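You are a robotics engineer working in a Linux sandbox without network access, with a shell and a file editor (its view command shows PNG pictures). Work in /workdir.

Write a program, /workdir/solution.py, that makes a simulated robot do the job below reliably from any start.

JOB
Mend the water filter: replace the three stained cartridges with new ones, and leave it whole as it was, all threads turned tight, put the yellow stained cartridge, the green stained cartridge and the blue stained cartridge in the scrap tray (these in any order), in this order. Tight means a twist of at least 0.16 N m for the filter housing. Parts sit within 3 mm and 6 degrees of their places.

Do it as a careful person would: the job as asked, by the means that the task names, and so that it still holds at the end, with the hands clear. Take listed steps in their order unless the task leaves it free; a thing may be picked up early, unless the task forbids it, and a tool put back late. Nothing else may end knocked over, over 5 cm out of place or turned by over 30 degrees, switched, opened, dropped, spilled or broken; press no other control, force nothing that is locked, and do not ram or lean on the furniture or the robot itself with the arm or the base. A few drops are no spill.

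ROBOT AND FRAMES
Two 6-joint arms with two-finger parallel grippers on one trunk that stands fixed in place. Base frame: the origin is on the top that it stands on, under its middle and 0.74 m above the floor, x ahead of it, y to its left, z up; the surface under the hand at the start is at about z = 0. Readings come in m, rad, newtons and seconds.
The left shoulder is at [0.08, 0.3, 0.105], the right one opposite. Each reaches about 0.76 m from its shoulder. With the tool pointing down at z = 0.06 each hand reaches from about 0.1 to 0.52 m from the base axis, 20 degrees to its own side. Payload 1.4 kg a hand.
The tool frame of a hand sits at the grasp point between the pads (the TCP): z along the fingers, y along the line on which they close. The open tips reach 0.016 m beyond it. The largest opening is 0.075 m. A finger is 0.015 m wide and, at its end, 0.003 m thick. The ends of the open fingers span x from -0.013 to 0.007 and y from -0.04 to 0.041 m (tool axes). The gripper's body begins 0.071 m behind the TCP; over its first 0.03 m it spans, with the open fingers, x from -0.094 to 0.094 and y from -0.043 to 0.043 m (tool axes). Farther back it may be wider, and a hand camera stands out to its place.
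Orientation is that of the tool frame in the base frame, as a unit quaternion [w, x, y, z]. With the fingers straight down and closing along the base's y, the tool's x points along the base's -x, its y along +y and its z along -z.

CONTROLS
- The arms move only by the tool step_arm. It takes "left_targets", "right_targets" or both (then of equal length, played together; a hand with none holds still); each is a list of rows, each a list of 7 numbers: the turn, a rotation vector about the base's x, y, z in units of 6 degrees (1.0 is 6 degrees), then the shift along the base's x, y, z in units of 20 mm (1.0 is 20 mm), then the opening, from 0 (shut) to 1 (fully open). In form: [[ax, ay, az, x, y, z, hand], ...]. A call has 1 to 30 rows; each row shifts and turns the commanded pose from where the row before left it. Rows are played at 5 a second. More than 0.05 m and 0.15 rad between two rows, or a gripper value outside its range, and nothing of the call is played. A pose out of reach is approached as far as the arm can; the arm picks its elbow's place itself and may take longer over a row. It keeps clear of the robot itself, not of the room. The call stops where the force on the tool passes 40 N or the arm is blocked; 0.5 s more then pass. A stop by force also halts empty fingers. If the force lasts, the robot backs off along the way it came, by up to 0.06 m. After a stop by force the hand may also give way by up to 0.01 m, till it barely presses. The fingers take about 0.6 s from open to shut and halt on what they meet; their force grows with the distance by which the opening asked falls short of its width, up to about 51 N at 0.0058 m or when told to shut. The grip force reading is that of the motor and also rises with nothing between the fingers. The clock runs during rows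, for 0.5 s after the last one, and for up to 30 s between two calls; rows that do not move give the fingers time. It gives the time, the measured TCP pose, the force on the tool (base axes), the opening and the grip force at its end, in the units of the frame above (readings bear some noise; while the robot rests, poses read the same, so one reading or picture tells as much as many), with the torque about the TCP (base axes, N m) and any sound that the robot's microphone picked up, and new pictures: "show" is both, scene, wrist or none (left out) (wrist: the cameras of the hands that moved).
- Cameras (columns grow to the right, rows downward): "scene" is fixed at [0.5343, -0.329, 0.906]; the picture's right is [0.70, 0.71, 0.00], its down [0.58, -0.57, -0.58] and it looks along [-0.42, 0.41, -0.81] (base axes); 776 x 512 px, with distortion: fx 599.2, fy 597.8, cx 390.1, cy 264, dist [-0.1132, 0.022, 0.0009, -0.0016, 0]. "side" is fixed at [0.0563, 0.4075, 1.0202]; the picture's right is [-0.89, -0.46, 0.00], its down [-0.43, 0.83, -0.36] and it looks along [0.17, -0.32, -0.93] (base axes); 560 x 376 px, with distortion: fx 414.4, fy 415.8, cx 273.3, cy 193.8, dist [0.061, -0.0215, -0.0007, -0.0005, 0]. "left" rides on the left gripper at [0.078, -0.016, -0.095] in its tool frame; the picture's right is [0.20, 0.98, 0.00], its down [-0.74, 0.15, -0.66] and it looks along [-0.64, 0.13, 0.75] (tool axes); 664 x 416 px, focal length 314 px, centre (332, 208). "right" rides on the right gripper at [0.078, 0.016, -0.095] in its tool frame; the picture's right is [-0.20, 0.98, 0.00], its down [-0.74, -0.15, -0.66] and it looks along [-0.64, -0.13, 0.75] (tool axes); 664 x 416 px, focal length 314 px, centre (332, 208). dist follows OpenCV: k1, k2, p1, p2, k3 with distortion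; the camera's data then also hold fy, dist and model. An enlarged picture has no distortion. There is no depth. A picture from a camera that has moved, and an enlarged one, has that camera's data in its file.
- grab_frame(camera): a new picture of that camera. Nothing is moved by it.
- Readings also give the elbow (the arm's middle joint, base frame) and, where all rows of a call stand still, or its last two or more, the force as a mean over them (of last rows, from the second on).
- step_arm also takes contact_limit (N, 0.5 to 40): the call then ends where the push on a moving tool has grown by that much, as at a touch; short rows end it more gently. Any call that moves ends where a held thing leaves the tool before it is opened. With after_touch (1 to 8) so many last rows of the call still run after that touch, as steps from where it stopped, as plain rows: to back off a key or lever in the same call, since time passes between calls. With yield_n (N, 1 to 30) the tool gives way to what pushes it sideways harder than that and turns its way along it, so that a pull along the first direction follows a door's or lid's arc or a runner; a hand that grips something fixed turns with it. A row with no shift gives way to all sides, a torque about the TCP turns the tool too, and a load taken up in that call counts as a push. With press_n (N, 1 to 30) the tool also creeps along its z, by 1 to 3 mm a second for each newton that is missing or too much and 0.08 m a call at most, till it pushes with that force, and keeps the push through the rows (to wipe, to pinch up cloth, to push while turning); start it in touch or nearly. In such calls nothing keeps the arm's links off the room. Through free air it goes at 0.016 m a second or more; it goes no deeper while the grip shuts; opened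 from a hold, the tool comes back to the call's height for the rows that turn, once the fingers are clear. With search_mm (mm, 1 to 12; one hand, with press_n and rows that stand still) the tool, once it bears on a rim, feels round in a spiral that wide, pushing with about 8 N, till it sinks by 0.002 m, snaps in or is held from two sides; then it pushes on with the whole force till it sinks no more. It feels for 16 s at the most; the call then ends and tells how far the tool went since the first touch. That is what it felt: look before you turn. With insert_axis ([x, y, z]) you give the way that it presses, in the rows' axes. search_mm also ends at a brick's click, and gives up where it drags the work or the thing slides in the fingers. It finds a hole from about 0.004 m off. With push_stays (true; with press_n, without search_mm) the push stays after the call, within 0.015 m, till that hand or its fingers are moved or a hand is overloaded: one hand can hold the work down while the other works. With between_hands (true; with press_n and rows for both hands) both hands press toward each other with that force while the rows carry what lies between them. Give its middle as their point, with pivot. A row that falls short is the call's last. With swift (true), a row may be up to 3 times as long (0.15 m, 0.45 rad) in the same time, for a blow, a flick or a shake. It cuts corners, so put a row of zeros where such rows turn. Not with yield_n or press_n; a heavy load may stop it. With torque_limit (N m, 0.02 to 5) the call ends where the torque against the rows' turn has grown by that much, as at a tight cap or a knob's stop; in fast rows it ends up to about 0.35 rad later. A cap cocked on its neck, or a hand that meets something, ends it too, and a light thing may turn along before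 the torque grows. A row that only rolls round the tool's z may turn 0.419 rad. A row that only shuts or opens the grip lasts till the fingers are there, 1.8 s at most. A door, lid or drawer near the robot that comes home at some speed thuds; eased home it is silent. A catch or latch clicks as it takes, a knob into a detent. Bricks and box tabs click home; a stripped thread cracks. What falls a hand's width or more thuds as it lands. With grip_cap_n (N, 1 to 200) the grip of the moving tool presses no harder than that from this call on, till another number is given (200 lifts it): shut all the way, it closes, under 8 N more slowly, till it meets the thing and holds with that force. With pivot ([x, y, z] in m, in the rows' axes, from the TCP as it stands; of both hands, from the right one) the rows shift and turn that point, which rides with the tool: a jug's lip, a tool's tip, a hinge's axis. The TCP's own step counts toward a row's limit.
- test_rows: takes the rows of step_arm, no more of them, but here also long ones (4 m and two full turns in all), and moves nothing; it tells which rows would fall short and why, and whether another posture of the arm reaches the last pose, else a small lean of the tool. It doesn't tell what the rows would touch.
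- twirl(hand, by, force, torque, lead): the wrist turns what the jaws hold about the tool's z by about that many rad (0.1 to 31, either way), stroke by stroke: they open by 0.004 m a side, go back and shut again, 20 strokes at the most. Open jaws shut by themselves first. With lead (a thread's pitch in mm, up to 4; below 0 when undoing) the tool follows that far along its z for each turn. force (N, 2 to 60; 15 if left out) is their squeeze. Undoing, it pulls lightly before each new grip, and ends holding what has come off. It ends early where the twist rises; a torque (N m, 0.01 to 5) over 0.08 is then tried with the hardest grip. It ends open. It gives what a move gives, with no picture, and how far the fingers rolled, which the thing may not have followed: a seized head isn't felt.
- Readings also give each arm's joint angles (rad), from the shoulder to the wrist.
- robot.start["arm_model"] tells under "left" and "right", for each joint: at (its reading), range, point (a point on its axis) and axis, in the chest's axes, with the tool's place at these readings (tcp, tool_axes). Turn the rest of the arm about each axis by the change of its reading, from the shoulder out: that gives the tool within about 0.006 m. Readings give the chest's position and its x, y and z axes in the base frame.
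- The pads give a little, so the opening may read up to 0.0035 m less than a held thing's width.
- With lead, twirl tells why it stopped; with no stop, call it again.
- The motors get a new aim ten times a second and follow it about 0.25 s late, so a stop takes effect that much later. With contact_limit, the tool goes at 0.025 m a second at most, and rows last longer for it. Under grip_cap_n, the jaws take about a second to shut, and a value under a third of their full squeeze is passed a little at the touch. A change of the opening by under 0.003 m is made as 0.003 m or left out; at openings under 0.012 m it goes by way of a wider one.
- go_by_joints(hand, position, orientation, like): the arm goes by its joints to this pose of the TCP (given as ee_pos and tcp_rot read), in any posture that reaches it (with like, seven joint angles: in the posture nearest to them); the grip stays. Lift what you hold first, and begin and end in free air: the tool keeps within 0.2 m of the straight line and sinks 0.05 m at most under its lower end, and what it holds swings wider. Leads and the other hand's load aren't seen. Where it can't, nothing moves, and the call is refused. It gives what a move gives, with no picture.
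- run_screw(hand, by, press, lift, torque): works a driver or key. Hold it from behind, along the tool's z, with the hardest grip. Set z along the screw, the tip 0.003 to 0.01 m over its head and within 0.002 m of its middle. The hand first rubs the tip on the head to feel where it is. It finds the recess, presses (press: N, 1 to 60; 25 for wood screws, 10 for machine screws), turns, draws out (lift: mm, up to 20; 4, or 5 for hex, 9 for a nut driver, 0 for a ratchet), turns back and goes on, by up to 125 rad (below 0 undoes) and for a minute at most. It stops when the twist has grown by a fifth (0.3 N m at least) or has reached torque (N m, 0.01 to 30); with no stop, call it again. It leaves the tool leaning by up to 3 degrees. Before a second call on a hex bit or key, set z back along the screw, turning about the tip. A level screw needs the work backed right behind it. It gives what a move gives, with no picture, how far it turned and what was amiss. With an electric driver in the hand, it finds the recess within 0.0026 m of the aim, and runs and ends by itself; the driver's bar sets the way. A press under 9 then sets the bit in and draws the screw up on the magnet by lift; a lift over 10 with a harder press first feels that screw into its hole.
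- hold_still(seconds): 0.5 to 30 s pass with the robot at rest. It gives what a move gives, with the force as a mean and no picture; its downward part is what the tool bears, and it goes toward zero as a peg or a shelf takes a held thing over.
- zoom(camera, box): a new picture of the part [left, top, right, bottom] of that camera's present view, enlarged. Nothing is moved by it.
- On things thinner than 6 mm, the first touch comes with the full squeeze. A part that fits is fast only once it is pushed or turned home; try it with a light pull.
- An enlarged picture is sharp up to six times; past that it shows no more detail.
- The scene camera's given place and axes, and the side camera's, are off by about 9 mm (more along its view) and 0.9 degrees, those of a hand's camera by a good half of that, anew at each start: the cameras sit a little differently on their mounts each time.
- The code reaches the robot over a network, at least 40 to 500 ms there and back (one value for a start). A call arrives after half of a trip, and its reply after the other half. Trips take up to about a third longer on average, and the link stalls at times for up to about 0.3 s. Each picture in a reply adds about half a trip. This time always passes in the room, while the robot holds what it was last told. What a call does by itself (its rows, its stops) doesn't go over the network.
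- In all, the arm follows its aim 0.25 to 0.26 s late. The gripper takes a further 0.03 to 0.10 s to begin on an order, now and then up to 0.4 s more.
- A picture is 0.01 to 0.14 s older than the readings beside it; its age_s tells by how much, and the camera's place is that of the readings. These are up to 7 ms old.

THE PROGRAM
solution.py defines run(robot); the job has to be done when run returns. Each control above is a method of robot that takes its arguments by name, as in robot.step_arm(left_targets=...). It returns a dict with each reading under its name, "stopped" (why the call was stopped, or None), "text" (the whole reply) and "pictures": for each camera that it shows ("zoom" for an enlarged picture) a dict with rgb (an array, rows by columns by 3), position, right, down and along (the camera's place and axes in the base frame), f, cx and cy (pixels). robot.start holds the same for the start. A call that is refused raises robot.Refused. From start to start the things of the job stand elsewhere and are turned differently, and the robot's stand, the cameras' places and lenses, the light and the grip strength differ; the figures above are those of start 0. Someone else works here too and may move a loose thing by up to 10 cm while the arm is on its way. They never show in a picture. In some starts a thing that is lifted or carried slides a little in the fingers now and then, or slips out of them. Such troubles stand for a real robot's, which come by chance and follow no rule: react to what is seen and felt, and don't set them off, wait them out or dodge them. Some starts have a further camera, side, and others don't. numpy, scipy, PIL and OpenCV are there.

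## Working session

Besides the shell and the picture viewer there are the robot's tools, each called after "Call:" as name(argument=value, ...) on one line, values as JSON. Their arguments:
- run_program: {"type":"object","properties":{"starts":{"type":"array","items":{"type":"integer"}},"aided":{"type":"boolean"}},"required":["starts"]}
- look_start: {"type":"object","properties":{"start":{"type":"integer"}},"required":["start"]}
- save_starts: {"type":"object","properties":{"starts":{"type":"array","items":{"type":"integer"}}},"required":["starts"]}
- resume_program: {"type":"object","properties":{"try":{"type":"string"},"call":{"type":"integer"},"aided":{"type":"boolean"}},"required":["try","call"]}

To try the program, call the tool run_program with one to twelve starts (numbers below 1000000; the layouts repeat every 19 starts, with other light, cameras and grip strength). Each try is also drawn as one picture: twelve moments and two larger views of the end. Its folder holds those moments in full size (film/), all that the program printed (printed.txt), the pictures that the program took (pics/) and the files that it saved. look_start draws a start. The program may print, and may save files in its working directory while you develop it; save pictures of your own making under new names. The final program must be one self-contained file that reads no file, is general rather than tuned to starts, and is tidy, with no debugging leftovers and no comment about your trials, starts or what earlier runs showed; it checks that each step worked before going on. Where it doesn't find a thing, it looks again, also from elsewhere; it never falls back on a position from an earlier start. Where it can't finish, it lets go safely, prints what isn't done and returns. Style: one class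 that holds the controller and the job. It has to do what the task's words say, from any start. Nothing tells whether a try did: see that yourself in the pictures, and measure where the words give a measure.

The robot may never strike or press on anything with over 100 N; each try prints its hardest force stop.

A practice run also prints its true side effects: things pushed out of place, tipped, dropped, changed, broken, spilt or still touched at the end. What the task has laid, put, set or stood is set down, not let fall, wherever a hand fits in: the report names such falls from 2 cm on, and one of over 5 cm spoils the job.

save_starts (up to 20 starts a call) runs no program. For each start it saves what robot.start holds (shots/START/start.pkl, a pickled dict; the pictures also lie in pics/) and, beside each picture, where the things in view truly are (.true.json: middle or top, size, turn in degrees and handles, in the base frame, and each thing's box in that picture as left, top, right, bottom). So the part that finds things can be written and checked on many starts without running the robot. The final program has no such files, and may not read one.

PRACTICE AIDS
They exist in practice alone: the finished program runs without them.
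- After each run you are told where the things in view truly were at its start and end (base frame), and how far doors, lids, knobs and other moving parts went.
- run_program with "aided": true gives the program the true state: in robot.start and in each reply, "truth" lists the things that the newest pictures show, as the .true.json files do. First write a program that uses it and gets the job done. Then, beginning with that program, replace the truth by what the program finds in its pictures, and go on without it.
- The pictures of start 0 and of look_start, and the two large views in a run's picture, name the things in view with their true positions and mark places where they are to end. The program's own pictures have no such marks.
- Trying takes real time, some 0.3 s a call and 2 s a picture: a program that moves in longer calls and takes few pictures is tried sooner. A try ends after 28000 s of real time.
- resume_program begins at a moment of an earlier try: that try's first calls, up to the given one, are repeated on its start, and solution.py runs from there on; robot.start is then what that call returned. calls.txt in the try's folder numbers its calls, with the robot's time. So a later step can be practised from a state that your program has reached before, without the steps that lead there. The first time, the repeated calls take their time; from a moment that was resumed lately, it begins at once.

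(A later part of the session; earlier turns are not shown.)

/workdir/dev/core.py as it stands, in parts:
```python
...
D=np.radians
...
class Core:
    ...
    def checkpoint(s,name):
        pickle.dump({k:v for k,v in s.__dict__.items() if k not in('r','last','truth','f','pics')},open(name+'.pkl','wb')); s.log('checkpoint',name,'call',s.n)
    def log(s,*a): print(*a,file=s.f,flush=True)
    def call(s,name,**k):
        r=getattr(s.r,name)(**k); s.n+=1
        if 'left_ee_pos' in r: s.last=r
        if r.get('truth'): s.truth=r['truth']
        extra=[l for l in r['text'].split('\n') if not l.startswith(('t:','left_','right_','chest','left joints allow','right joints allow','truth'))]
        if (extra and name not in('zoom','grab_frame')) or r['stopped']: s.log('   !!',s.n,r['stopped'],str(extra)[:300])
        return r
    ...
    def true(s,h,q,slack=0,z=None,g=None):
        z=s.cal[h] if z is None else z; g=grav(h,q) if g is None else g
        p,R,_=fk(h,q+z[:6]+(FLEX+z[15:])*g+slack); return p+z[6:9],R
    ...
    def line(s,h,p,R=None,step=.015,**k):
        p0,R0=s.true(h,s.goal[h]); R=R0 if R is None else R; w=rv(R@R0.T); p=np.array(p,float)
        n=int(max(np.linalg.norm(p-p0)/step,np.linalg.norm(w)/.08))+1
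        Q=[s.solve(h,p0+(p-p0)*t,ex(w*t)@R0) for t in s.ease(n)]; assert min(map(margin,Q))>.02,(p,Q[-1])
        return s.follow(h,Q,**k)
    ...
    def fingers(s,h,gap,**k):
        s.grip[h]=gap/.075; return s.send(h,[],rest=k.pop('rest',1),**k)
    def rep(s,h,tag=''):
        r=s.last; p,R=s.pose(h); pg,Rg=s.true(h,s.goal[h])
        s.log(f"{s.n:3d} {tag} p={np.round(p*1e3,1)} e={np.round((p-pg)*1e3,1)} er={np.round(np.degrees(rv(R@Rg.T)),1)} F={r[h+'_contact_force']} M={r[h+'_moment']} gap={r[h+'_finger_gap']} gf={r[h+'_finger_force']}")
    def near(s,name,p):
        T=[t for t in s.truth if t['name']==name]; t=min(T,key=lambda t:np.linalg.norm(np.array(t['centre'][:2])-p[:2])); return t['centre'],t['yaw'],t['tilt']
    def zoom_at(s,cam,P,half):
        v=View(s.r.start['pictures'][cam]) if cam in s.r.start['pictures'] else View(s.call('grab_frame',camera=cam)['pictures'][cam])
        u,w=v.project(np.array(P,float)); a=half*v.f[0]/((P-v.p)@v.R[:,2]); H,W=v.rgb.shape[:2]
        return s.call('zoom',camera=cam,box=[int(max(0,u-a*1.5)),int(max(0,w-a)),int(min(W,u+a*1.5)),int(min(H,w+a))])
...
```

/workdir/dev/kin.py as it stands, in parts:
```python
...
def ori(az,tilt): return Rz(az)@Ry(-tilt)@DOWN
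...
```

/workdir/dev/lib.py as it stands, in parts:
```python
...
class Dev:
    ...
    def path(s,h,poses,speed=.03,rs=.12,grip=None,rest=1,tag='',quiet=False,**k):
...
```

```bash
cd /workdir && ls dev runs && cat dev/kin.py && cat dev/core.py
```

```text
dev:
__pycache__
a1.py
a2.py
a3.py
a4.py
a5.py
a6.py
a7.py
a8.py
core.py
fits.pkl
fits2.pkl
kin.py
kin0.py
lib.py
m0.png
m1.png
m2.png
m3.png
m4.png
mo.py
mont.py
v.png
vis.py

runs:
002_start9
003_start6
004_start12
004_start3
005_start12
006_start12
import numpy as np
from scipy.spatial.transform import Rotation as Rot
np.set_printoptions(precision=4,suppress=True,linewidth=200)
LO=np.array([-2.58309,-1.53589,0.03491,-1.53589,0.03491,-2.05949]); HI=np.array([3.01942,2.05949,3.05433,1.53589,3.10669,2.05949])
SIDE={'left':1,'right':-1}
def Rx(a): c,s=np.cos(a),np.sin(a); return np.array([[1,0,0],[0,c,-s],[0,s,c]])
def Ry(a): c,s=np.cos(a),np.sin(a); return np.array([[c,0,s],[0,1,0],[-s,0,c]])
def Rz(a): c,s=np.cos(a),np.sin(a); return np.array([[c,-s,0],[s,c,0],[0,0,1]])
DOWN=np.diag([-1.,1,-1])
def fk(h,q):
    s=SIDE[h]
    R=Rz(-s*q[0]); b=np.array([.06,s*.3,.105]); sh=b+R@[.02,0,0]
    R=R@Ry(q[1]); el=sh+R@[0,0,.264]
    R=R@Ry(q[2]-np.pi/2); w1=el+R@[.245,0,.06]
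    R=R@Ry(q[3]-np.pi/2); w2=w1+R@[0,0,-.074]
    R=R@Rx(s*(q[4]-np.pi/2))@Rz(s*q[5])
    p=w2+R@[-.044,0,-.1663]
    return p,R@DOWN,np.array([sh,el,w1,w2])
def ik(h,p,T):
    s=SIDE[h]
    R=T@DOWN; w2=p-R@[-.044,0,-.1663]-[.06,s*.3,.105]
    yaw=np.arctan2(w2[1],w2[0]); M=Rz(-yaw)@R
    b=-np.arcsin(np.clip(M[1,2],-1,1)); a=np.arctan2(M[0,2],M[2,2]); c=np.arctan2(M[1,0],M[1,1])
    r=np.hypot(w2[0],w2[1])-.02+.074*np.sin(a); z=w2[2]+.074*np.cos(a)
    L1,L2=.264,np.hypot(.245,.06); d=np.hypot(r,z)
    ce=(d*d-L1*L1-L2*L2)/(2*L1*L2)
    if abs(ce)>1: return None
    e=np.arccos(ce)
    q2=np.arctan2(r,z)-np.arctan2(L2*np.sin(e),L1+L2*ce)
    q3=e+np.arctan2(.06,.245)
    return np.array([-s*yaw,q2,q3,a+np.pi-q2-q3,np.pi/2+s*b,s*c])
def margin(q): return -1 if q is None else min((q-LO).min(),(HI-q).min())
def ori(az,tilt): return Rz(az)@Ry(-tilt)@DOWN
if __name__=='__main__':
    import pickle
    s=pickle.load(open('shots/0/start.pkl','rb'))
    for h in SIDE:
        q=np.delete(s['arm_model'][h]['at'],2); p,T,_=fk(h,q); print(p,s['arm_model'][h]['tcp']); print(T.T-s['arm_model'][h]['tool_axes']); print(ik(h,p,T)-q)
    for z in (.142,.255):
      print('z',z)
      for r in (.25,.3,.35,.4,.45,.5,.55,.6,.65):
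        line=f'r={r:.2f} '
        for t in (-45,-30,0,10,15,20,25,30,35,45,60,75):
            ok=[a for a in range(0,181,5) if margin(ik('left',np.array([.06+r,.3,z]),ori(np.radians(a),np.radians(t))))>.04]
            line+=f'|{t}:'+(f'{ok[0]:3d}-{ok[-1]:3d}' if ok else '   -   ')
        print(line)
import sys; sys.path.insert(0,'/workdir/dev')
import pickle, time
from kin import *
from vis import *
import vis
D=np.radians
def quatR(q): return Rot.from_quat([q[1],q[2],q[3],q[0]]).as_matrix()
def rv(R): return Rot.from_matrix(R).as_rotvec()
def jac(h,q):
    p,R,k=fk(h,q); s=SIDE[h]; pitch=Rz(-s*q[0])[:,1]
    ax=np.array([-s*UP,pitch,pitch,pitch,s*(Rz(-s*q[0])@Ry(q[1]+q[2]+q[3]-np.pi))[:,0],-s*R[:,2]])
    at=np.array([[.06,s*.3,0],k[0],k[1],k[2],k[3],k[3]])
    return np.vstack([np.cross(ax,p-at).T,ax.T]),ax,at
def grav(h,q):
    p,R,k=fk(h,q); J,ax,at=jac(h,q)
    ms=[(1.3,(k[0]+k[1])/2,1),(1.,(k[1]+k[2])/2,2),(.4,(k[2]+k[3])/2,3),(.4,k[3],3),(.7,k[3]+R[:,2]*.07,5)]
    t=np.zeros(6)
    for m,c,n in ms: t[:n+1]+=(np.cross(c-at[:n+1],-9.8*m*UP)*ax[:n+1]).sum(1)
    return t
TIP=np.array([.0065,0,.016]); CAMT={h:np.array([.0776,-.016*s,-.0946]) for h,s in SIDE.items()}
def camR(h):
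    s=SIDE[h]; u,_,v=np.linalg.svd(np.array([[.203*s,-.7384,-.6431],[.9792,.153*s,.1333*s],[0,-.6568,.7541]])); return u@v
CAMR={h:camR(h) for h in SIDE}
FLEX=np.array([0,.0015,.002,.004,.002,0]); BAND=np.array([.008,.016,.018,.021,.017,.015])
SIG=np.r_[D([1.5,1.5,1.5,3,3,3]),.025,.015,.015,[.006]*3,[.012]*3,0.,.001,.002,.003,.002,0.]+1e-9
class Core:
    def __init__(s,robot,state=None):
        s.r=robot; s.last=robot.start; s.truth=robot.start.get('truth'); s.n=0; s.f=open('log.txt','w'); s.pics=[]
        if state: s.__dict__.update(state); return
        s.cal={h:np.zeros(21) for h in SIDE}; s.obs={h:[] for h in SIDE}; s.grip={h:1. for h in SIDE}
        s.qc={h:s.q(h) for h in SIDE}; s.q0={h:s.q(h) for h in SIDE}; s.dir={h:np.zeros(6) for h in SIDE}; s.band={h:BAND.copy() for h in SIDE}
        s.tipobs={}; s.goal={h:s.q(h) for h in SIDE}
    def checkpoint(s,name):
        pickle.dump({k:v for k,v in s.__dict__.items() if k not in('r','last','truth','f','pics')},open(name+'.pkl','wb')); s.log('checkpoint',name,'call',s.n)
    def log(s,*a): print(*a,file=s.f,flush=True)
    def call(s,name,**k):
        r=getattr(s.r,name)(**k); s.n+=1
        if 'left_ee_pos' in r: s.last=r
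        if r.get('truth'): s.truth=r['truth']
        extra=[l for l in r['text'].split('\n') if not l.startswith(('t:','left_','right_','chest','left joints allow','right joints allow','truth'))]
        if (extra and name not in('zoom','grab_frame')) or r['stopped']: s.log('   !!',s.n,r['stopped'],str(extra)[:300])
        return r
    def q(s,h):
        q=np.delete(s.last[h+'_joint angles'],2); p,R,_=fk(h,q); J=jac(h,q)[0]
        w=np.array([1/.0003]*3+[1/.0015]*3); e=np.r_[s.last[h+'_ee_pos']-p,rv(quatR(s.last[h+'_tcp_rot'])@R.T)]
        return q+np.linalg.lstsq(np.vstack([J*w[:,None],np.eye(6)/.0015]),np.r_[e*w,np.zeros(6)],rcond=None)[0]
    def slack(s,h): return .0025*np.clip((s.q(h)-s.qc[h])/.008,-1,1)
    def true(s,h,q,slack=0,z=None,g=None):
        z=s.cal[h] if z is None else z; g=grav(h,q) if g is None else g
        p,R,_=fk(h,q+z[:6]+(FLEX+z[15:])*g+slack); return p+z[6:9],R
    def pose(s,h): return s.true(h,s.q(h),s.slack(h))
    def solve(s,h,p,R):
        z=s.cal[h]; q=ik(h,np.array(p)-z[6:9],R)
        return None if q is None else q-z[:6]-(FLEX+z[15:])*grav(h,q)
    def camera(s,h,p,R,z=None):
        z=s.cal[h] if z is None else z
        return p+R@(CAMT[h]+z[9:12]),R@ex(z[12:15])@CAMR[h]
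    def view(s,h,pic=None):
        pic=pic or s.last['pictures'][h]; v=View(pic); v.p,v.R=s.camera(h,*s.pose(h)); return v
    def calibrate(s,h):
        g0=grav(h,s.q0[h]); p0=fk(h,s.q0[h])[0]
        def f(z):
            o=[z/SIG,(s.true(h,s.q0[h],0,z,g0)[0]-p0)/.012]
            for q,sl,g,p,R,W in s.obs[h]:
                pc,Rc=s.camera(h,*s.true(h,q,sl,z,g),z); o.append(W@np.r_[rv(R.T@Rc),pc-p])
            if h in s.tipobs:
                d=(TIP+np.outer([-1,1],[0,.039,0])-CAMT[h]-z[9:12])@(ex(z[12:15])@CAMR[h])
                o.append((d[:,:2]/d[:,2:]*313.8+[331.5,207.5]-s.tipobs[h]).ravel()/.6)
            return np.concatenate(o)
        r=least_squares(f,s.cal[h],x_scale=SIG,loss='soft_l1',f_scale=2.,max_nfev=15); s.cal[h]=r.x; return r
    def add_view(s,h,v,E,solve=True):
        P,x,n=[np.vstack([e[k][e[4]] for e in E]) for k in(1,2,3)]
        f=lambda z:((v.project(P,v.p+z[3:],v.R@ex(z[:3]))-x)*n).sum(1)
        r0=f(np.zeros(6)); J=np.array([(f(e*1e-5)-r0)/1e-5 for e in np.eye(6)]).T[abs(r0)<1]
        C=np.linalg.inv(J.T@J/1.5**2+np.eye(6)*1e-3)+np.diag([D(.1)**2]*3+[.0005**2]*3)
        q=s.q(h); s.obs[h].append((q,s.slack(h),grav(h,q),v.p,v.R,np.linalg.cholesky(np.linalg.inv(C)).T))
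        if solve: s.calibrate(h)
    def send(s,h,Q,grips=None,rest=1,**k):
        rows=[]; p0,R0,_=fk(h,s.qc[h])
        for i,q in enumerate(Q):
            p,R,_=fk(h,q); w=rv(R@R0.T); d=p-p0; n=int(max(np.linalg.norm(d)/.048,np.linalg.norm(w)/.145))+1
            if grips is not None: s.grip[h]=grips[i]
            rows+=[[*map(float,w/n/D(6)),*map(float,d/n/.02),float(s.grip[h])]]*n; p0,R0=p,R
        if len(Q): s.qc[h]=np.array(Q[-1])
        rows+=[[0.]*6+[float(s.grip[h])]]*rest; show=k.pop('show',None)
        for i in range(0,len(rows),30):
            r=s.call('step_arm',**{h+'_targets':rows[i:i+30]},**k,**({'show':show} if show and i+30>=len(rows) else {}))
            if r['stopped']: break
        return r
    def follow(s,h,Q,ff=1.,**k):
        """Q: motor angles to pass through, one a row"""
        out=[]; prev=s.goal[h]; lead=s.dir[h]
        for q in Q:
            lead=np.clip(lead+(q-prev)/.0025,-1,1); prev=q; out.append(q+ff*s.band[h]*lead)
        s.dir[h]=lead; s.goal[h]=np.array(Q[-1])
        return s.send(h,out,**k)
    def ease(s,n):
        t=np.linspace(0,1,n+1)[1:]; return t*t*(3-2*t)*.6+.4*t
    def jmove(s,h,p,R,**k):
        q1=s.solve(h,p,R); q0=s.goal[h]; assert margin(q1)>.03,(p,q1)
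        n=int(np.abs(q1-q0).max()/.08)+2
        return s.follow(h,[q0+(q1-q0)*t for t in s.ease(n)],**k)
    def line(s,h,p,R=None,step=.015,**k):
        p0,R0=s.true(h,s.goal[h]); R=R0 if R is None else R; w=rv(R@R0.T); p=np.array(p,float)
        n=int(max(np.linalg.norm(p-p0)/step,np.linalg.norm(w)/.08))+1
        Q=[s.solve(h,p0+(p-p0)*t,ex(w*t)@R0) for t in s.ease(n)]; assert min(map(margin,Q))>.02,(p,Q[-1])
        return s.follow(h,Q,**k)
    def settle(s,h,p,R,tol=.001,tries=5,verbose=False):
        goal=s.solve(h,p,R); lever=np.maximum(np.linalg.norm(jac(h,goal)[0][:3],axis=0),.12); s.goal[h]=goal
        for it in range(tries):
            q=s.q(h); e=goal-q-s.slack(h); pp,RR=s.pose(h)
            if verbose: s.log('   settle',it,np.round((pp-p)*1e3,1),np.round(e*1e3,1),np.round((s.qc[h]-q)*1e3))
            if np.linalg.norm(pp-p)<tol and np.linalg.norm(rv(RR@R.T))<D(.6): break
            sg=np.sign(e); lag=(s.qc[h]-q)*sg; go=np.abs(e)*lever>tol*.4
            s.dir[h]=np.where(go,sg,s.dir[h])
            s.send(h,[np.where(go,q+e+sg*np.maximum(lag,.7*s.band[h]),s.qc[h])])
        return np.linalg.norm(s.pose(h)[0]-p)
    def fingers(s,h,gap,**k):
        s.grip[h]=gap/.075; return s.send(h,[],rest=k.pop('rest',1),**k)
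    def rep(s,h,tag=''):
        r=s.last; p,R=s.pose(h); pg,Rg=s.true(h,s.goal[h])
        s.log(f"{s.n:3d} {tag} p={np.round(p*1e3,1)} e={np.round((p-pg)*1e3,1)} er={np.round(np.degrees(rv(R@Rg.T)),1)} F={r[h+'_contact_force']} M={r[h+'_moment']} gap={r[h+'_finger_gap']} gf={r[h+'_finger_force']}")
    def near(s,name,p):
        T=[t for t in s.truth if t['name']==name]; t=min(T,key=lambda t:np.linalg.norm(np.array(t['centre'][:2])-p[:2])); return t['centre'],t['yaw'],t['tilt']
    def zoom_at(s,cam,P,half):
        v=View(s.r.start['pictures'][cam]) if cam in s.r.start['pictures'] else View(s.call('grab_frame',camera=cam)['pictures'][cam])
        u,w=v.project(np.array(P,float)); a=half*v.f[0]/((P-v.p)@v.R[:,2]); H,W=v.rgb.shape[:2]
        return s.call('zoom',camera=cam,box=[int(max(0,u-a*1.5)),int(max(0,w-a)),int(min(W,u+a*1.5)),int(min(H,w+a))])
    def calib_views(s,h,S,n=6):
        rng=np.random.default_rng(0); sg=SIDE[h]; row=unit(S[2]-S[0]); front=np.cross(UP,row); C=[]
        for _ in range(3000):
            p=S[1]+row*rng.uniform(-.15,.15)+front*rng.uniform(.05,.2); p[2]=rng.uniform(.2,.24)
            R=ori(np.arctan2(-front[1],-front[0])+D(rng.uniform(-55,55)),D(rng.uniform(10,32)))
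            q=ik(h,p,R)
            if margin(q)<.12 or p[1]*sg<-.05 or np.hypot(p[0]-.06,p[1]-sg*.3)<.2 or np.hypot(*s.camera(h,p,R)[0][:2])<.12: continue
            pc,Rc=s.camera(h,p,R); d=(np.array(S)-pc)@Rc; x=d[:,:2]/d[:,2:]*313.8
            if ((abs(x[:,0])<260)&(x[:,1]>-170)&(x[:,1]<-60)).sum()>=2: C.append((q,p,R))
        Q=np.array([c[0] for c in C]); pick=[int(np.argmin(np.abs(Q-s.goal[h]).sum(1)))]
        while len(pick)<n: pick.append(int(np.argmax(np.min(np.linalg.norm(Q[:,None]-Q[pick],axis=2),1))))
        order=[pick.pop(0)]
        while pick:
            k=min(pick,key=lambda i:np.linalg.norm(Q[i]-Q[order[-1]])); pick.remove(k); order.append(k)
        return [C[i][1:] for i in order]
    def learn(s,h,S):
        sg=SIDE[h]; p,R=s.pose(h); s.line(h,p+[-.06,0,.05],ori(0,D(15))); s.home(h); G=[]
        for p,R in s.calib_views(h,S):
            s.jmove(h,p,R,rest=2,show='wrist'); v=s.view(h); p0,R0=v.p,v.R; G.append(v.rgb.max(2))
            if not s.obs[h]: coarse_cam(v,S)
            E,r=fit_cam(v,S,reaches=(12,8,5,3,2))
            s.log('view',h,len(r),np.round((v.p-p0)*1e3,1),np.round(np.degrees(rv(v.R@R0.T)),2))
            s.tipobs[h]=tips_in(np.max(G,0))
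            s.add_view(h,v,E)
        z=s.cal[h]; s.log(h,'tips',s.tipobs[h].ravel(),np.round(np.degrees(z[:6]),1),np.round(z[6:12]*1e3,1),np.round(np.degrees(z[12:15]),2),np.round(z[15:]*1e3,1))
    def home(s,h): s.jmove(h,np.array([.27,SIDE[h]*.32,.23]),ori(0,D(30)))
```

```bash
cd /workdir && cat dev/vis.py && cat solution.py && cat dev/mo.py
```

```text
import numpy as np, cv2
from scipy.optimize import least_squares
from scipy.spatial.transform import Rotation as Rot
UP=np.array([0,0,1.])
def ex(w): return cv2.Rodrigues(np.asarray(w,float))[0]
def unit(v): return v/np.linalg.norm(v,axis=-1,keepdims=True)
def ramp(x,a,b): return np.clip((x-a)/(b-a),0,1)
def likeness(rgb,name):
    rgb=np.asarray(rgb,np.float32)
    hsv=cv2.cvtColor(rgb.reshape(-1,1,3)/255,cv2.COLOR_RGB2HSV).reshape(rgb.shape)
    h,s,v=hsv[...,0],hsv[...,1],hsv[...,2]
    if name=='white': return ramp(s,.26,.14)*ramp(v,.22,.4)
    if name=='dark': return ramp(v,.3,.18)
    mid,half,sat={'yellow':(50,9,.42),'green':(135,28,.38),'blue':(212,20,.42),'red':(3,12,.55),'brown':(35,9,.35)}[name]
    return ramp(np.abs((h-mid+180)%360-180),half+6,half)*ramp(s,sat-.06,sat+.06)*ramp(v,.08,.16)
class View:
    def __init__(s,pic):
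        s.rgb=pic['rgb'].astype(np.float32); s.p=np.array(pic['position'],float)
        u,_,v=np.linalg.svd(np.array([pic['right'],pic['down'],pic['along']],float).T); s.R=u@v
        s.f=np.array([pic['f'],pic.get('fy',pic['f'])]); s.c=np.array([pic['cx'],pic['cy']])-.5
        s.dist=np.array(pic.get('dist',np.zeros(5)),float)
    def project(s,P,p=None,R=None):
        d=(P-(s.p if p is None else p))@(s.R if R is None else R)
        x=d[...,:2]/np.maximum(d[...,2:],1e-3)
        if s.dist.any():
            k1,k2,p1,p2,k3=s.dist; r2=np.minimum((x*x).sum(-1),2); a,b=x[...,0],x[...,1]
            k=1+r2*(k1+r2*(k2+r2*k3))
            x=np.stack([a*k+2*p1*a*b+p2*(r2+2*a*a),b*k+p1*(r2+2*b*b)+2*p2*a*b],-1)
        return x*s.f+s.c
    def inside(s,x,m=0): return (x[...,0]>m)&(x[...,1]>m)&(x[...,0]<s.rgb.shape[1]-1-m)&(x[...,1]<s.rgb.shape[0]-1-m)
    def sample(s,x,img=None):
        x=np.clip(x,-5,5000).astype(np.float32)
        return cv2.remap(s.rgb if img is None else img,x[...,0],x[...,1],cv2.INTER_LINEAR,borderMode=cv2.BORDER_REPLICATE)
def hidden(P,eye,solids):
    """solids: (foot, axis, r, h0, h1)"""
    out=np.zeros(len(P),bool); d=eye-P
    for c,u,r,h0,h1 in solids:
        o=P-c; oz,dz=o@u,d@u; o2,d2=o-np.outer(oz,u),d-np.outer(dz,u)
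        A=(d2*d2).sum(1)+1e-12; B=(o2*d2).sum(1); disc=B*B-A*((o2*o2).sum(1)-(r-.0006)**2); w=np.sqrt(np.maximum(disc,0))
        dz=np.where(np.abs(dz)<1e-9,1e-9,dz); ta,tb=(h0+.0003-oz)/dz,(h1-.0003-oz)/dz
        out|=(disc>0)&(np.maximum.reduce([(-B-w)/A,np.minimum(ta,tb),0*A])<np.minimum.reduce([(-B+w)/A,np.maximum(ta,tb),0*A+1]))
    return out
def outline(eye,c,u,curves,n=40):
    """curves: (kind, r, h.., inner colour, outer colour). returns P, tangent, outward, names"""
    e=eye-c; e=e-(e@u)*u; dist=np.linalg.norm(e); e=e/dist; g=np.cross(u,e); out=[]
    for name,kind,r,h,a,b in curves:
        lim=np.arccos(min(.99,r/dist))
        if kind=='sides':
            z=np.linspace(h[0],h[1],max(3,int((h[1]-h[0])/.003)))
            for sg in(-1,1):
                rad=np.cos(lim)*e+sg*np.sin(lim)*g
                P=c+r*rad+np.outer(z,u); out.append((name,P,np.tile(u,(len(z),1)),np.tile(rad,(len(z),1)),a,b))
            continue
        t={'round':np.linspace(0,2*np.pi,n,endpoint=False),'far':np.linspace(lim+.15,2*np.pi-lim-.15,n//2)}.get(kind,np.linspace(-lim+.25,lim-.25,n//2))
        rad=np.outer(np.cos(t),e)+np.outer(np.sin(t),g)
        o=rad if kind in('round','far','front') else np.tile(u*(1 if kind=='up' else -1),(len(t),1))
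        out.append((name,c+r*rad+h*u,np.cross(u,rad),o,a,b))
    return out
def find_edges(v,parts,solids,reach):
    res=[]; t=np.arange(-reach-4,reach+4.01,.5)
    for name,P,T,O,a,b in parts:
        x=v.project(P); ok=v.inside(x,3)&~hidden(P,v.p,solids)&((P-v.p)@v.R[:,2]>.03)
        if not ok.any(): continue
        P,T,O,x=P[ok],T[ok],O[ok],x[ok]
        tn=unit(v.project(P+1e-4*T)-x); n=np.stack([-tn[:,1],tn[:,0]],1)
        n*=np.sign(((v.project(P+1e-4*O)-x)*n).sum(1))[:,None]
        prof=sum(v.sample(x[:,None]+t[:,None]*n[:,None]+k*tn[:,None]) for k in(-1,0,1))/3
        m=len(t)-16; ci=(prof[:,3:3+m]+prof[:,5:5+m])/2; co=(prof[:,11:11+m]+prof[:,13:13+m])/2
        slope=np.linalg.norm(prof[:,6:6+m]-prof[:,10:10+m],axis=-1)
        la=likeness(ci,a); w=la*(likeness(co,b)*(1-likeness(co,a)) if b else (1 if a=='white' else 1-likeness(co,a)))
        sc=w*np.minimum(slope,40+.25*slope)*np.exp(-.5*(t[8:-8]/(reach*.9))**2)
        k=sc.argmax(1); i=np.arange(len(k))
        dc=co[i,k]-ci[i,k]; win=prof[i[:,None],k[:,None]+8+np.arange(-4,5)]
        frac=np.clip(((win-ci[i,k][:,None])*dc[:,None]).sum(-1)/((dc*dc).sum(-1)[:,None]+1e-6),0,1)
        off=t[k+8]+(.5-frac).sum(1)*.5
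        good=(sc[i,k]>10)&(w[i,k]>.4)&(k>0)&(k<m-1)
        res.append((name,P,x+off[:,None]*n,n,good))
    return res
G=dict(ring=.0373,collar=.0289,capr=.029,cap0=.0977,cap1=.115,top=.118,topr=.0263,cr=.018,b0=.010,b1=.0265,b2=.0673,b3=.0834,ch=.095)
def station(col,G=G):
    return [('ring','round',G['ring'],0,col,'white'),('collar','front',G['collar'],0,'white',col),
            ('cap0','down',G['capr'],G['cap0'],'white',None),('caps','sides',G['capr'],(G['cap0']+.002,G['cap1']-.002),'white',None),
            ('top','far',G['topr'],G['top'],'white',None),
            ('b1','down',G['cr'],G['b1'],col,'brown'),('b2','up',G['cr'],G['b2'],col,'brown'),('b3','down',G['cr'],G['b3'],col,'brown'),
            ('cs','sides',G['cr'],(G['b1']+.002,G['b2']-.002),col,None)]
def st_solids(c,u=UP): return [(c,u,.029,0,.016),(c,u,.029,.097,.115),(c,u,.018,0,.095)]
def probes(eye,c,col):
    e=eye-c; e[2]=0; e=unit(e); g=np.cross(UP,e); out=[]
    def ring(r,z,ts): return np.array([c+r*(np.cos(t)*e+np.sin(t)*g)+h*UP for t in ts for h in z])
    out.append((ring(.033,[0],np.linspace(-2,2,14)),col)); out.append((ring(.018,[.033,.047,.062],np.linspace(-.9,.9,5)),col))
    out.append((ring(.018,[.076],np.linspace(-.9,.9,5)),'brown')); out.append((ring(.02,[.118],np.linspace(0,5.6,10)),'white'))
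    out.append((ring(.029,[.008,.106],np.linspace(-1,1,6)),'white'))
    return out
COL=('blue','green','yellow')
def coarse_cam(v,S):
    sol=sum((st_solids(c) for c in S),[]); pr=[(P[~hidden(P,v.p,sol)],n) for c,col in zip(S,COL) for P,n in probes(v.p,c,col)]
    names=sorted({n for _,n in pr}); P=np.vstack([p for p,_ in pr]); K=np.concatenate([[names.index(n)]*len(p) for p,n in pr]).astype(int)
    M=np.array([cv2.GaussianBlur(likeness(v.rgb,n)*(.5 if n=='white' else 1),(0,0),2) for n in names])
    def score(p,R):
        x=np.array([v.project(P,a,b) for a,b in zip(p,R)]); ok=v.inside(x); x=np.where(ok[...,None],x,0).astype(int)
        return (np.where(ok,M[K,x[...,1],x[...,0]],.3)).mean(1)
    rng=np.random.default_rng(0); mu=np.zeros(6); C=np.diag(np.array([.08,.08,.05,.01,.01,.01])**2)
    for it in range(9):
        X=rng.multivariate_normal(mu,C,2500 if it==0 else 400); sc=score(v.p+X[:,3:],v.R@Rot.from_rotvec(X[:,:3]).as_matrix())
        el=X[np.argsort(-sc)[:30]]; mu=el.mean(0); C=np.cov(el.T)*1.3+1e-8*np.eye(6)
    v.p=v.p+mu[3:]; v.R=v.R@ex(mu[:3]); return sc.max()
def fit_cam(v,S,G=G,reaches=(8,5,3,2)):
    sol=sum((st_solids(c) for c in S),[])
    for reach in reaches:
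        E=find_edges(v,[p for c,col in zip(S,COL) for p in outline(v.p,c,UP,station(col,G))],sol,reach)
        P,x,n=[np.vstack([e[k][e[4]] for e in E]) for k in(1,2,3)]
        f=lambda z:((v.project(P,v.p+z[3:],v.R@ex(z[:3]))-x)*n).sum(1)
        r=least_squares(f,np.zeros(6),loss='cauchy',f_scale=reach*.25,x_scale=[.01]*3+[.002]*3)
        v.p=v.p+r.x[3:]; v.R=v.R@ex(r.x[:3])
    return E,r.fun
def draw(v,E,k=2):
    im=cv2.resize(v.rgb[:,:,::-1].astype(np.uint8),None,fx=k,fy=k)
    for name,P,x,n,g in E:
        for a,b,c in zip(v.project(P),x,g):
            cv2.circle(im,tuple(((a+.5)*k).astype(int)),1,(255,0,255),-1)
            if c: cv2.circle(im,tuple(((b+.5)*k).astype(int)),1,(0,0,255),-1)
    return im
def tips_in(gray):
    """apex of each finger in a picture where the fingers are dark"""
    g=cv2.GaussianBlur(gray.astype(np.float32),(0,0),.7)
    dark=np.median(np.sort(g[200:330,150:520].ravel())[:9000]); light=np.percentile(g[90:220,180:480],70)
    m=cv2.morphologyEx((g<(dark+light)/2).astype(np.uint8),cv2.MORPH_OPEN,np.ones((3,3),np.uint8))
    out=[]
    for a,b in((170,332),(332,500)):
        sub=m[100:260,a:b]; n,lab,st,_=cv2.connectedComponentsWithStats(sub)
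        k=max(range(1,n),key=lambda i:st[i,4]*(st[i,1]+st[i,3]==160)); ys,xs=np.nonzero(lab==k); y0=ys.min()
        x0=xs[ys<=y0+1].mean()+a; y0+=100
        col=cv2.getRectSubPix(g,(1,11),(float(x0),float(y0)))[:,0]; lo,hi=col[-3:].mean(),col[:3].mean()
        y=y0-5.5+np.clip((col-lo)/(hi-lo),0,1).sum()
        row=cv2.getRectSubPix(g,(15,1),(float(x0),float(y+1.5)))[0]; w=np.clip((hi-row)/(hi-lo)-.3,0,1)
        out.append((x0+(w*np.arange(-7,8)).sum()/w.sum(),y))
    return np.array(out)
def tip_mid(x,R,span,f=313.8):
    """R: camera axes in tool frame; returns tip middle - camera, tool axes"""
    d=np.c_[(x-[331.5,207.5])/f,[1,1]]@R.T
    s,res,*_=np.linalg.lstsq(np.c_[-d[0],d[1]],[0,span,0],rcond=None)
    return (s[0]*d[0]+s[1]*d[1])/2,np.sqrt(res[0])
import sys; sys.path.insert(0,'/workdir/dev')
from core import *
def run(robot):
    s=Core(robot,pickle.load(open('/workdir/runs/005_start12/cal.pkl','rb'))); h='left'; S=s.S
    rng=np.random.default_rng(0); out={}
    for k in range(6):
        p=S[1]*[1,1,0]+[rng.uniform(-.03,.03),rng.uniform(-.05,.05),rng.uniform(.19,.21)]; R=ori(D(rng.uniform(-50,0)),D(35))
        g=s.solve(h,p,R)
        def rec(tag):
            e=s.q(h)-g; out.setdefault(tag,[]).append(np.r_[e,fk(h,s.q(h))[0]-fk(h,g)[0]]*1e3)
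        s.line(h,p+[0,0,.03],R); s.line(h,p,R,step=.006); rec('line')
        s.call('hold_still',seconds=3); rec('line+3s')
        c=s.qc[h]+(g-s.q(h)); up=s.solve(h,p+[0,0,.02],R)-g
        for it in range(2):
            s.send(h,[c+up*t-2*s.band[h]*s.dir[h]*u for t,u in((.5,1),(1,1),(1,1),(1,0),(.75,0),(.5,0),(.25,0),(0,0))]); rec(f'runup{it}'); c=c+(g-s.q(h))
        for name,rep,amps in(('d1',1,np.linspace(2.4,.6,20)),('d2',2,np.linspace(1.8,.6,12))):
            s.line(h,p+[0,0,.02],R); s.line(h,p,R,step=.006); c=g.copy()
            for it in range(2):
                s.send(h,[c+s.band[h]*a*(-1)**i for i,a in enumerate(amps) for _ in range(rep)]+[c]); rec(f'{name}_{it}'); c=c+(g-s.q(h))
            s.dir[h]=np.zeros(6)
    for k,v in out.items(): s.log(k,'mean',np.round(np.mean(v,0),1),'sd',np.round(np.std(v,0),1))
import sys, cv2, numpy as np
# usage: mo.py out cols scale files...
out=sys.argv[1]; cols=int(sys.argv[2]); sc=float(sys.argv[3])
ims=[]
for f in sys.argv[4:]:
    im=cv2.imread(f); im=cv2.resize(im,None,fx=sc,fy=sc,interpolation=cv2.INTER_AREA if sc<1 else cv2.INTER_CUBIC)
    cv2.putText(im,f.split('/')[-1][:-4],(4,14),0,0.5,(0,0,255),1); ims.append(im)
H=max(i.shape[0] for i in ims); W=max(i.shape[1] for i in ims)
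rows=(len(ims)+cols-1)//cols
M=np.zeros((rows*H,cols*W,3),np.uint8)
for k,i in enumerate(ims): M[k//cols*H:k//cols*H+i.shape[0],k%cols*W:k%cols*W+i.shape[1]]=i
cv2.imwrite(out,M)
```

View /workdir/start0/pics/000_scene.png

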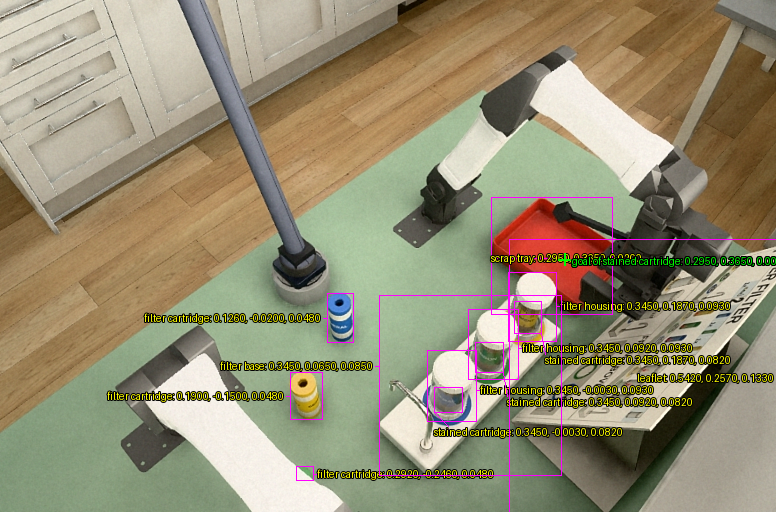

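```bash
cd /workdir && cat runs/005_start12/log.txt | head -40; ls runs/005_start12 runs/005_start12/pics | head -50; python3 -c "
import json
d=json.load(open('shots/12/pics/000_scene.true.json'))
for t in (d if isinstance(d,list) else d.get('things',d)): print(t)
"
```

```text
view right 296 [-13.   14.5   4.7] [ 1.64 -5.22 -1.36]
view right 98 [30.8  4.2  9.4] [2.43 8.02 0.68]
view right 343 [-11.7  -3.5  -2.4] [ 0.65 -2.65  0.55]
view right 343 [-9.4  3.9 -2.1] [-0.08 -1.46  0.21]
view right 238 [-1.8  0.9  0.1] [-0.18 -0.54  0.21]
view right 295 [-1.9  0.  -1.7] [-0.02 -0.65  0.05]
right tips [230.2359 176.1724 408.5029 144.9204] [ 0.6  0.   0.7 -5.4  2.   0.2] [-18.   -2.5   9.5  -1.7   7.7  -2.5] [0.92 0.09 0.4 ] [-0.  -0.9  0.3 -0.5  0.   0. ]
view left 365 [-6.7  3.3 -5.8] [-0.93 -5.74 -2.15]
view left 364 [-1.9  0.  -1.5] [1.28 0.7  0.17]
view left 353 [-0.  -0.2 -1.7] [ 0.19 -0.49 -0.13]
view left 346 [-0.1  0.   0.9] [-0.08 -0.56 -0.12]
view left 338 [ 1.7 -1.6 -1. ] [ 0.38 -0.36  0.07]
view left 370 [-1.1 -1.2 -1.2] [ 0.21 -0.27  0.23]
left tips [226.2512 172.9422 402.3669 201.5745] [-0.5  0.3 -1.6 -2.8 -0.6 -4.1] [-18.2  -5.7  -1.   12.5   1.7   2.4] [-1.14 -0.38 -0.62] [ 0.  -0.9 -0.9  1.9  0.   0. ]
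   settle 0 [ 0.3 -1.4 -6. ] [ -3.7 -15.4  -1.3  -0.4  -4.5  -2.1] [ -9. -11.  14. -19.   4. -15.]
   settle 1 [ 0.9  0.  -6.2] [ -0.4 -15.1  -2.4  -1.4  -4.8   0.4] [-10. -26. -10. -20. -13. -12.]
   settle 2 [ 1.6 -0.6 -2.4] [  0.9 -10.3   4.4  -0.3  -2.1   1. ] [ -8. -37.  -8. -19. -15. -11.]
   settle 3 [ 1.6 -0.1  4.2] [ 1.3  4.2  7.8  1.2 -3.   1. ] [ -8. -32.  15. -17. -16. -12.]
   settle 4 [-0.  -1.   5.6] [-3.8  7.4  8.6 -0.9 -4.6  1.3] [ -1.  14.  24. -19. -21. -11.]
   !! 24 None ['taken']
view left 216 [-0.8  0.5 -1.2] [ 0.02 -0.14 -0.18]
   settle 0 [-0.3 -2.2 -3.8] [ -6.1 -13.6   4.7  -3.5  -5.4  -8.9] [-12. -27.  20. -22. -20. -21.]
   settle 1 [-1.2 -0.5  0.3] [-1.3  3.2 -3.2  0.5  3.7 -0.5] [-13. -24.  17. -21. -16. -22.]
   settle 2 [-0.8  0.9  0.6] [ 1.7  6.2 -5.7  0.9  3.5  0.7] [-11.  12. -13. -21.  10. -21.]
   settle 3 [-1.   0.4  0.9] [-1.5  6.6 -5.7  2.1 -1.3  1.5] [  1.  19. -19. -20.  11. -20.]
   settle 4 [ 1.2 -0.3  0.7] [-0.5  0.6 -0.2  4.8 -3.4  5.1] [ -4.  20. -19.  14.   9. -16.]
   !! 32 None ['taken']
view left 200 [-0.2  0.2  1.4] [ 0.11 -0.31  0.1 ]
   settle 0 [-1.3  1.2  0.8] [ 0.2  9.  -9.2  2.3  1.6  4.7] [  6.  23. -25.  21.  16.  17.]
   settle 1 [-0.3 -1.1  0.6] [-4.1 -1.4  3.3 -1.6 -4.3 -2.5] [  3.  21. -21.  19.  10.  15.]
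   settle 2 [ 0.9  0.2 -1.3] [-1.2 -5.5  1.7 -2.4 -8.4 -6.6] [ -4. -12.   9.  18. -15.  11.]
   settle 3 [-0.9  0.5 -2.9] [ -1.7  -5.8  -2.2  -6.6  -4.1 -11.1] [ -7. -17.  10. -16. -19. -17.]
   settle 4 [-1.2  0.3 -2.6] [-0.  -5.5 -0.4 -7.6  3.1 -5.5] [ -7. -23.  -8. -24. -16. -22.]
   !! 40 None ['taken']
view left 205 [-0.3 -0.2  1.7] [-0.24 -0.69 -0.24]
   settle 0 [-1.   0.  -2.9] [ -0.8   3.8 -16.   10.7   0.3  -6. ] [ -7.  17. -32.  29. -14. -18.]
   settle 1 [-0.8 -0.4  1.7] [-1.8  3.3  1.8 -2.4  0.5 -0.5] [ -7.  21. -30.  27. -14. -19.]
   settle 2 [-0.4  0.5  2.5] [ 0.2  2.5  6.3 -7.6  0.3  4.5] [ -7.  23.  14. -17. -14. -14.]
   settle 3 [-0.1  1.1 -0.9] [ 1.4  2.9 -6.9  1.9  0.3  7.3] [ -6.  26.   7. -15. -14.  13.]
   settle 4 [-0.7 -0.2 -4.5] [ -1.1  -3.3 -11.9   6.3   0.8  -0.4] [  2.  23. -20.  16. -14.  12.]
runs/005_start12:
cal.pkl
calls.txt
film
film.png
log.txt
pics
printed.txt
solution.py

runs/005_start12/pics:
000_left.json
000_left.png
000_right.json
000_right.png
000_scene.json
000_scene.png
000_side.json
000_side.png
003_right.json
003_right.png
005_right.json
005_right.png
006_right.json
006_right.png
008_right.json
008_right.png
009_right.json
009_right.png
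011_right.json
011_right.png
016_left.json
016_left.png
018_left.json
018_left.png
019_left.json
019_left.png
021_left.json
021_left.png
022_left.json
022_left.png
024_left.json
024_left.png
033_left.json
033_left.png
034_left.json
034_left.png
042_left.json
042_left.png
043_left.json
{'name': 'filter cartridge', 'centre': [0.144, -0.183, 0.048], 'size': [0.036, 0.036, 0.095], 'yaw': -75.0, 'tilt': 0, 'foot_top_z': [0.0, 0.095], 'box': [412, 410, 443, 473]}
{'name': 'filter cartridge', 'centre': [0.237, 0.015, 0.048], 'size': [0.036, 0.036, 0.095], 'yaw': 72.0, 'tilt': 0, 'foot_top_z': [0.0, 0.095], 'box': [373, 296, 397, 354]}
{'name': 'filter cartridge', 'centre': [0.161, 0.008, 0.048], 'size': [0.036, 0.036, 0.095], 'yaw': 129.0, 'tilt': 0, 'foot_top_z': [0.0, 0.095], 'box': [336, 321, 363, 381]}
{'name': 'filter housing', 'centre': [0.345, 0.137, 0.093], 'size': [0.058, 0.058, 0.118], 'yaw': -90.0, 'tilt': 0, 'foot_top_z': [0.034, 0.152], 'box': [370, 200, 406, 274]}
{'name': 'filter housing', 'centre': [0.345, 0.042, 0.093], 'size': [0.058, 0.058, 0.118], 'yaw': -90.0, 'tilt': 0, 'foot_top_z': [0.034, 0.152], 'box': [406, 228, 446, 304]}
{'name': 'filter housing', 'centre': [0.345, -0.053, 0.093], 'size': [0.058, 0.058, 0.118], 'yaw': -90.0, 'tilt': 0, 'foot_top_z': [0.034, 0.152], 'box': [445, 258, 490, 336]}
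{'name': 'stained cartridge', 'centre': [0.345, 0.137, 0.082], 'size': [0.036, 0.036, 0.095], 'yaw': -90.0, 'tilt': 0, 'foot_top_z': [0.034, 0.129], 'box': [377, 228, 399, 267]}
{'name': 'stained cartridge', 'centre': [0.345, 0.042, 0.082], 'size': [0.036, 0.036, 0.095], 'yaw': -90.0, 'tilt': 0, 'foot_top_z': [0.034, 0.129], 'box': [413, 257, 437, 296]}
{'name': 'stained cartridge', 'centre': [0.345, -0.053, 0.082], 'size': [0.036, 0.036, 0.095], 'yaw': -90.0, 'tilt': 0, 'foot_top_z': [0.034, 0.129], 'box': [452, 289, 479, 328]}
{'name': 'filter scrap', 'top': [0.295, 0.315, 0.004], 'size': [0.154, 0.194], 'yaw': -90.0}
{'name': 'leaflet', 'centre': [0.546, 0.262, 0.133], 'size': [0.42, 0.193, 0.265], 'yaw': -89.0, 'tilt': 0, 'foot_top_z': [0.0, 0.265], 'box': [325, 62, 540, 267]}
{'name': 'scrap tray', 'centre': [0.295, 0.315, 0.02], 'size': [0.16, 0.2, 0.04], 'yaw': -90.0, 'tilt': 0, 'foot_top_z': [0.0, 0.04], 'box': [242, 188, 371, 282]}
{'name': 'filter base', 'centre': [0.345, 0.015, 0.085], 'size': [0.33, 0.105, 0.17], 'yaw': -90.0, 'tilt': 0, 'foot_top_z': [0.0, 0.17], 'box': [351, 245, 503, 387]}
{'name': 'limiter ring', 'centre': [0.205, -0.535, 0.005], 'size': [0.033, 0.033, 0.009], 'yaw': -90.0, 'tilt': 0, 'foot_top_z': [0.0, 0.009]}
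{'name': 'swivel spout', 'centre': [0.345, -0.613, 0.052], 'size': [0.053, 0.199, 0.079], 'yaw': 0.0, 'tilt': 0, 'foot_top_z': [0.012, 0.092], 'box': [715, 512, 764, 533]}
{'name': 'spout rest', 'centre': [0.345, -0.613, 0.023], 'size': [0.07, 0.215, 0.046], 'yaw': 0.0, 'tilt': 0, 'foot_top_z': [0.0, 0.046], 'box': [705, 513, 743, 534]}
```

```bash
cd /workdir && cat > solution.py <<'EOF'
import sys; sys.path.insert(0,'/workdir/dev')
from core import *
def run(robot):
    s=Core(robot,pickle.load(open('/workdir/runs/005_start12/cal.pkl','rb'))); h='left'; S=s.S
    c=S[1]*[1,1,0]; z=.139; T=D(30)
    def tr(tag):
        s.call('grab_frame',camera='scene'); s.rep(h,tag)
        s.log('      housing',s.near('filter housing',c),'base',s.near('filter base',c),'cart',s.near('stained cartridge',c))
    s.line(h,c+[0,0,.18],ori(D(-70),T)); s.line(h,c+[0,0,z],step=.006); tr('down')
    for k in range(4):
        s.fingers(h,.055,rest=3,show='wrist'); tr('grip')
        for a in (-60,-50,-25,0,20):
            s.line(h,c+[0,0,z],ori(D(a),T)); tr(f'az{a}')
        s.fingers(h,.075,rest=2); tr('open')
        s.zoom_at('scene',S[1]+[0,0,.06],.1)
        s.line(h,c+[0,0,z],ori(D(-70),T)); tr('back')
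    s.checkpoint('p1')
EOF
```

```text
(no output)
```

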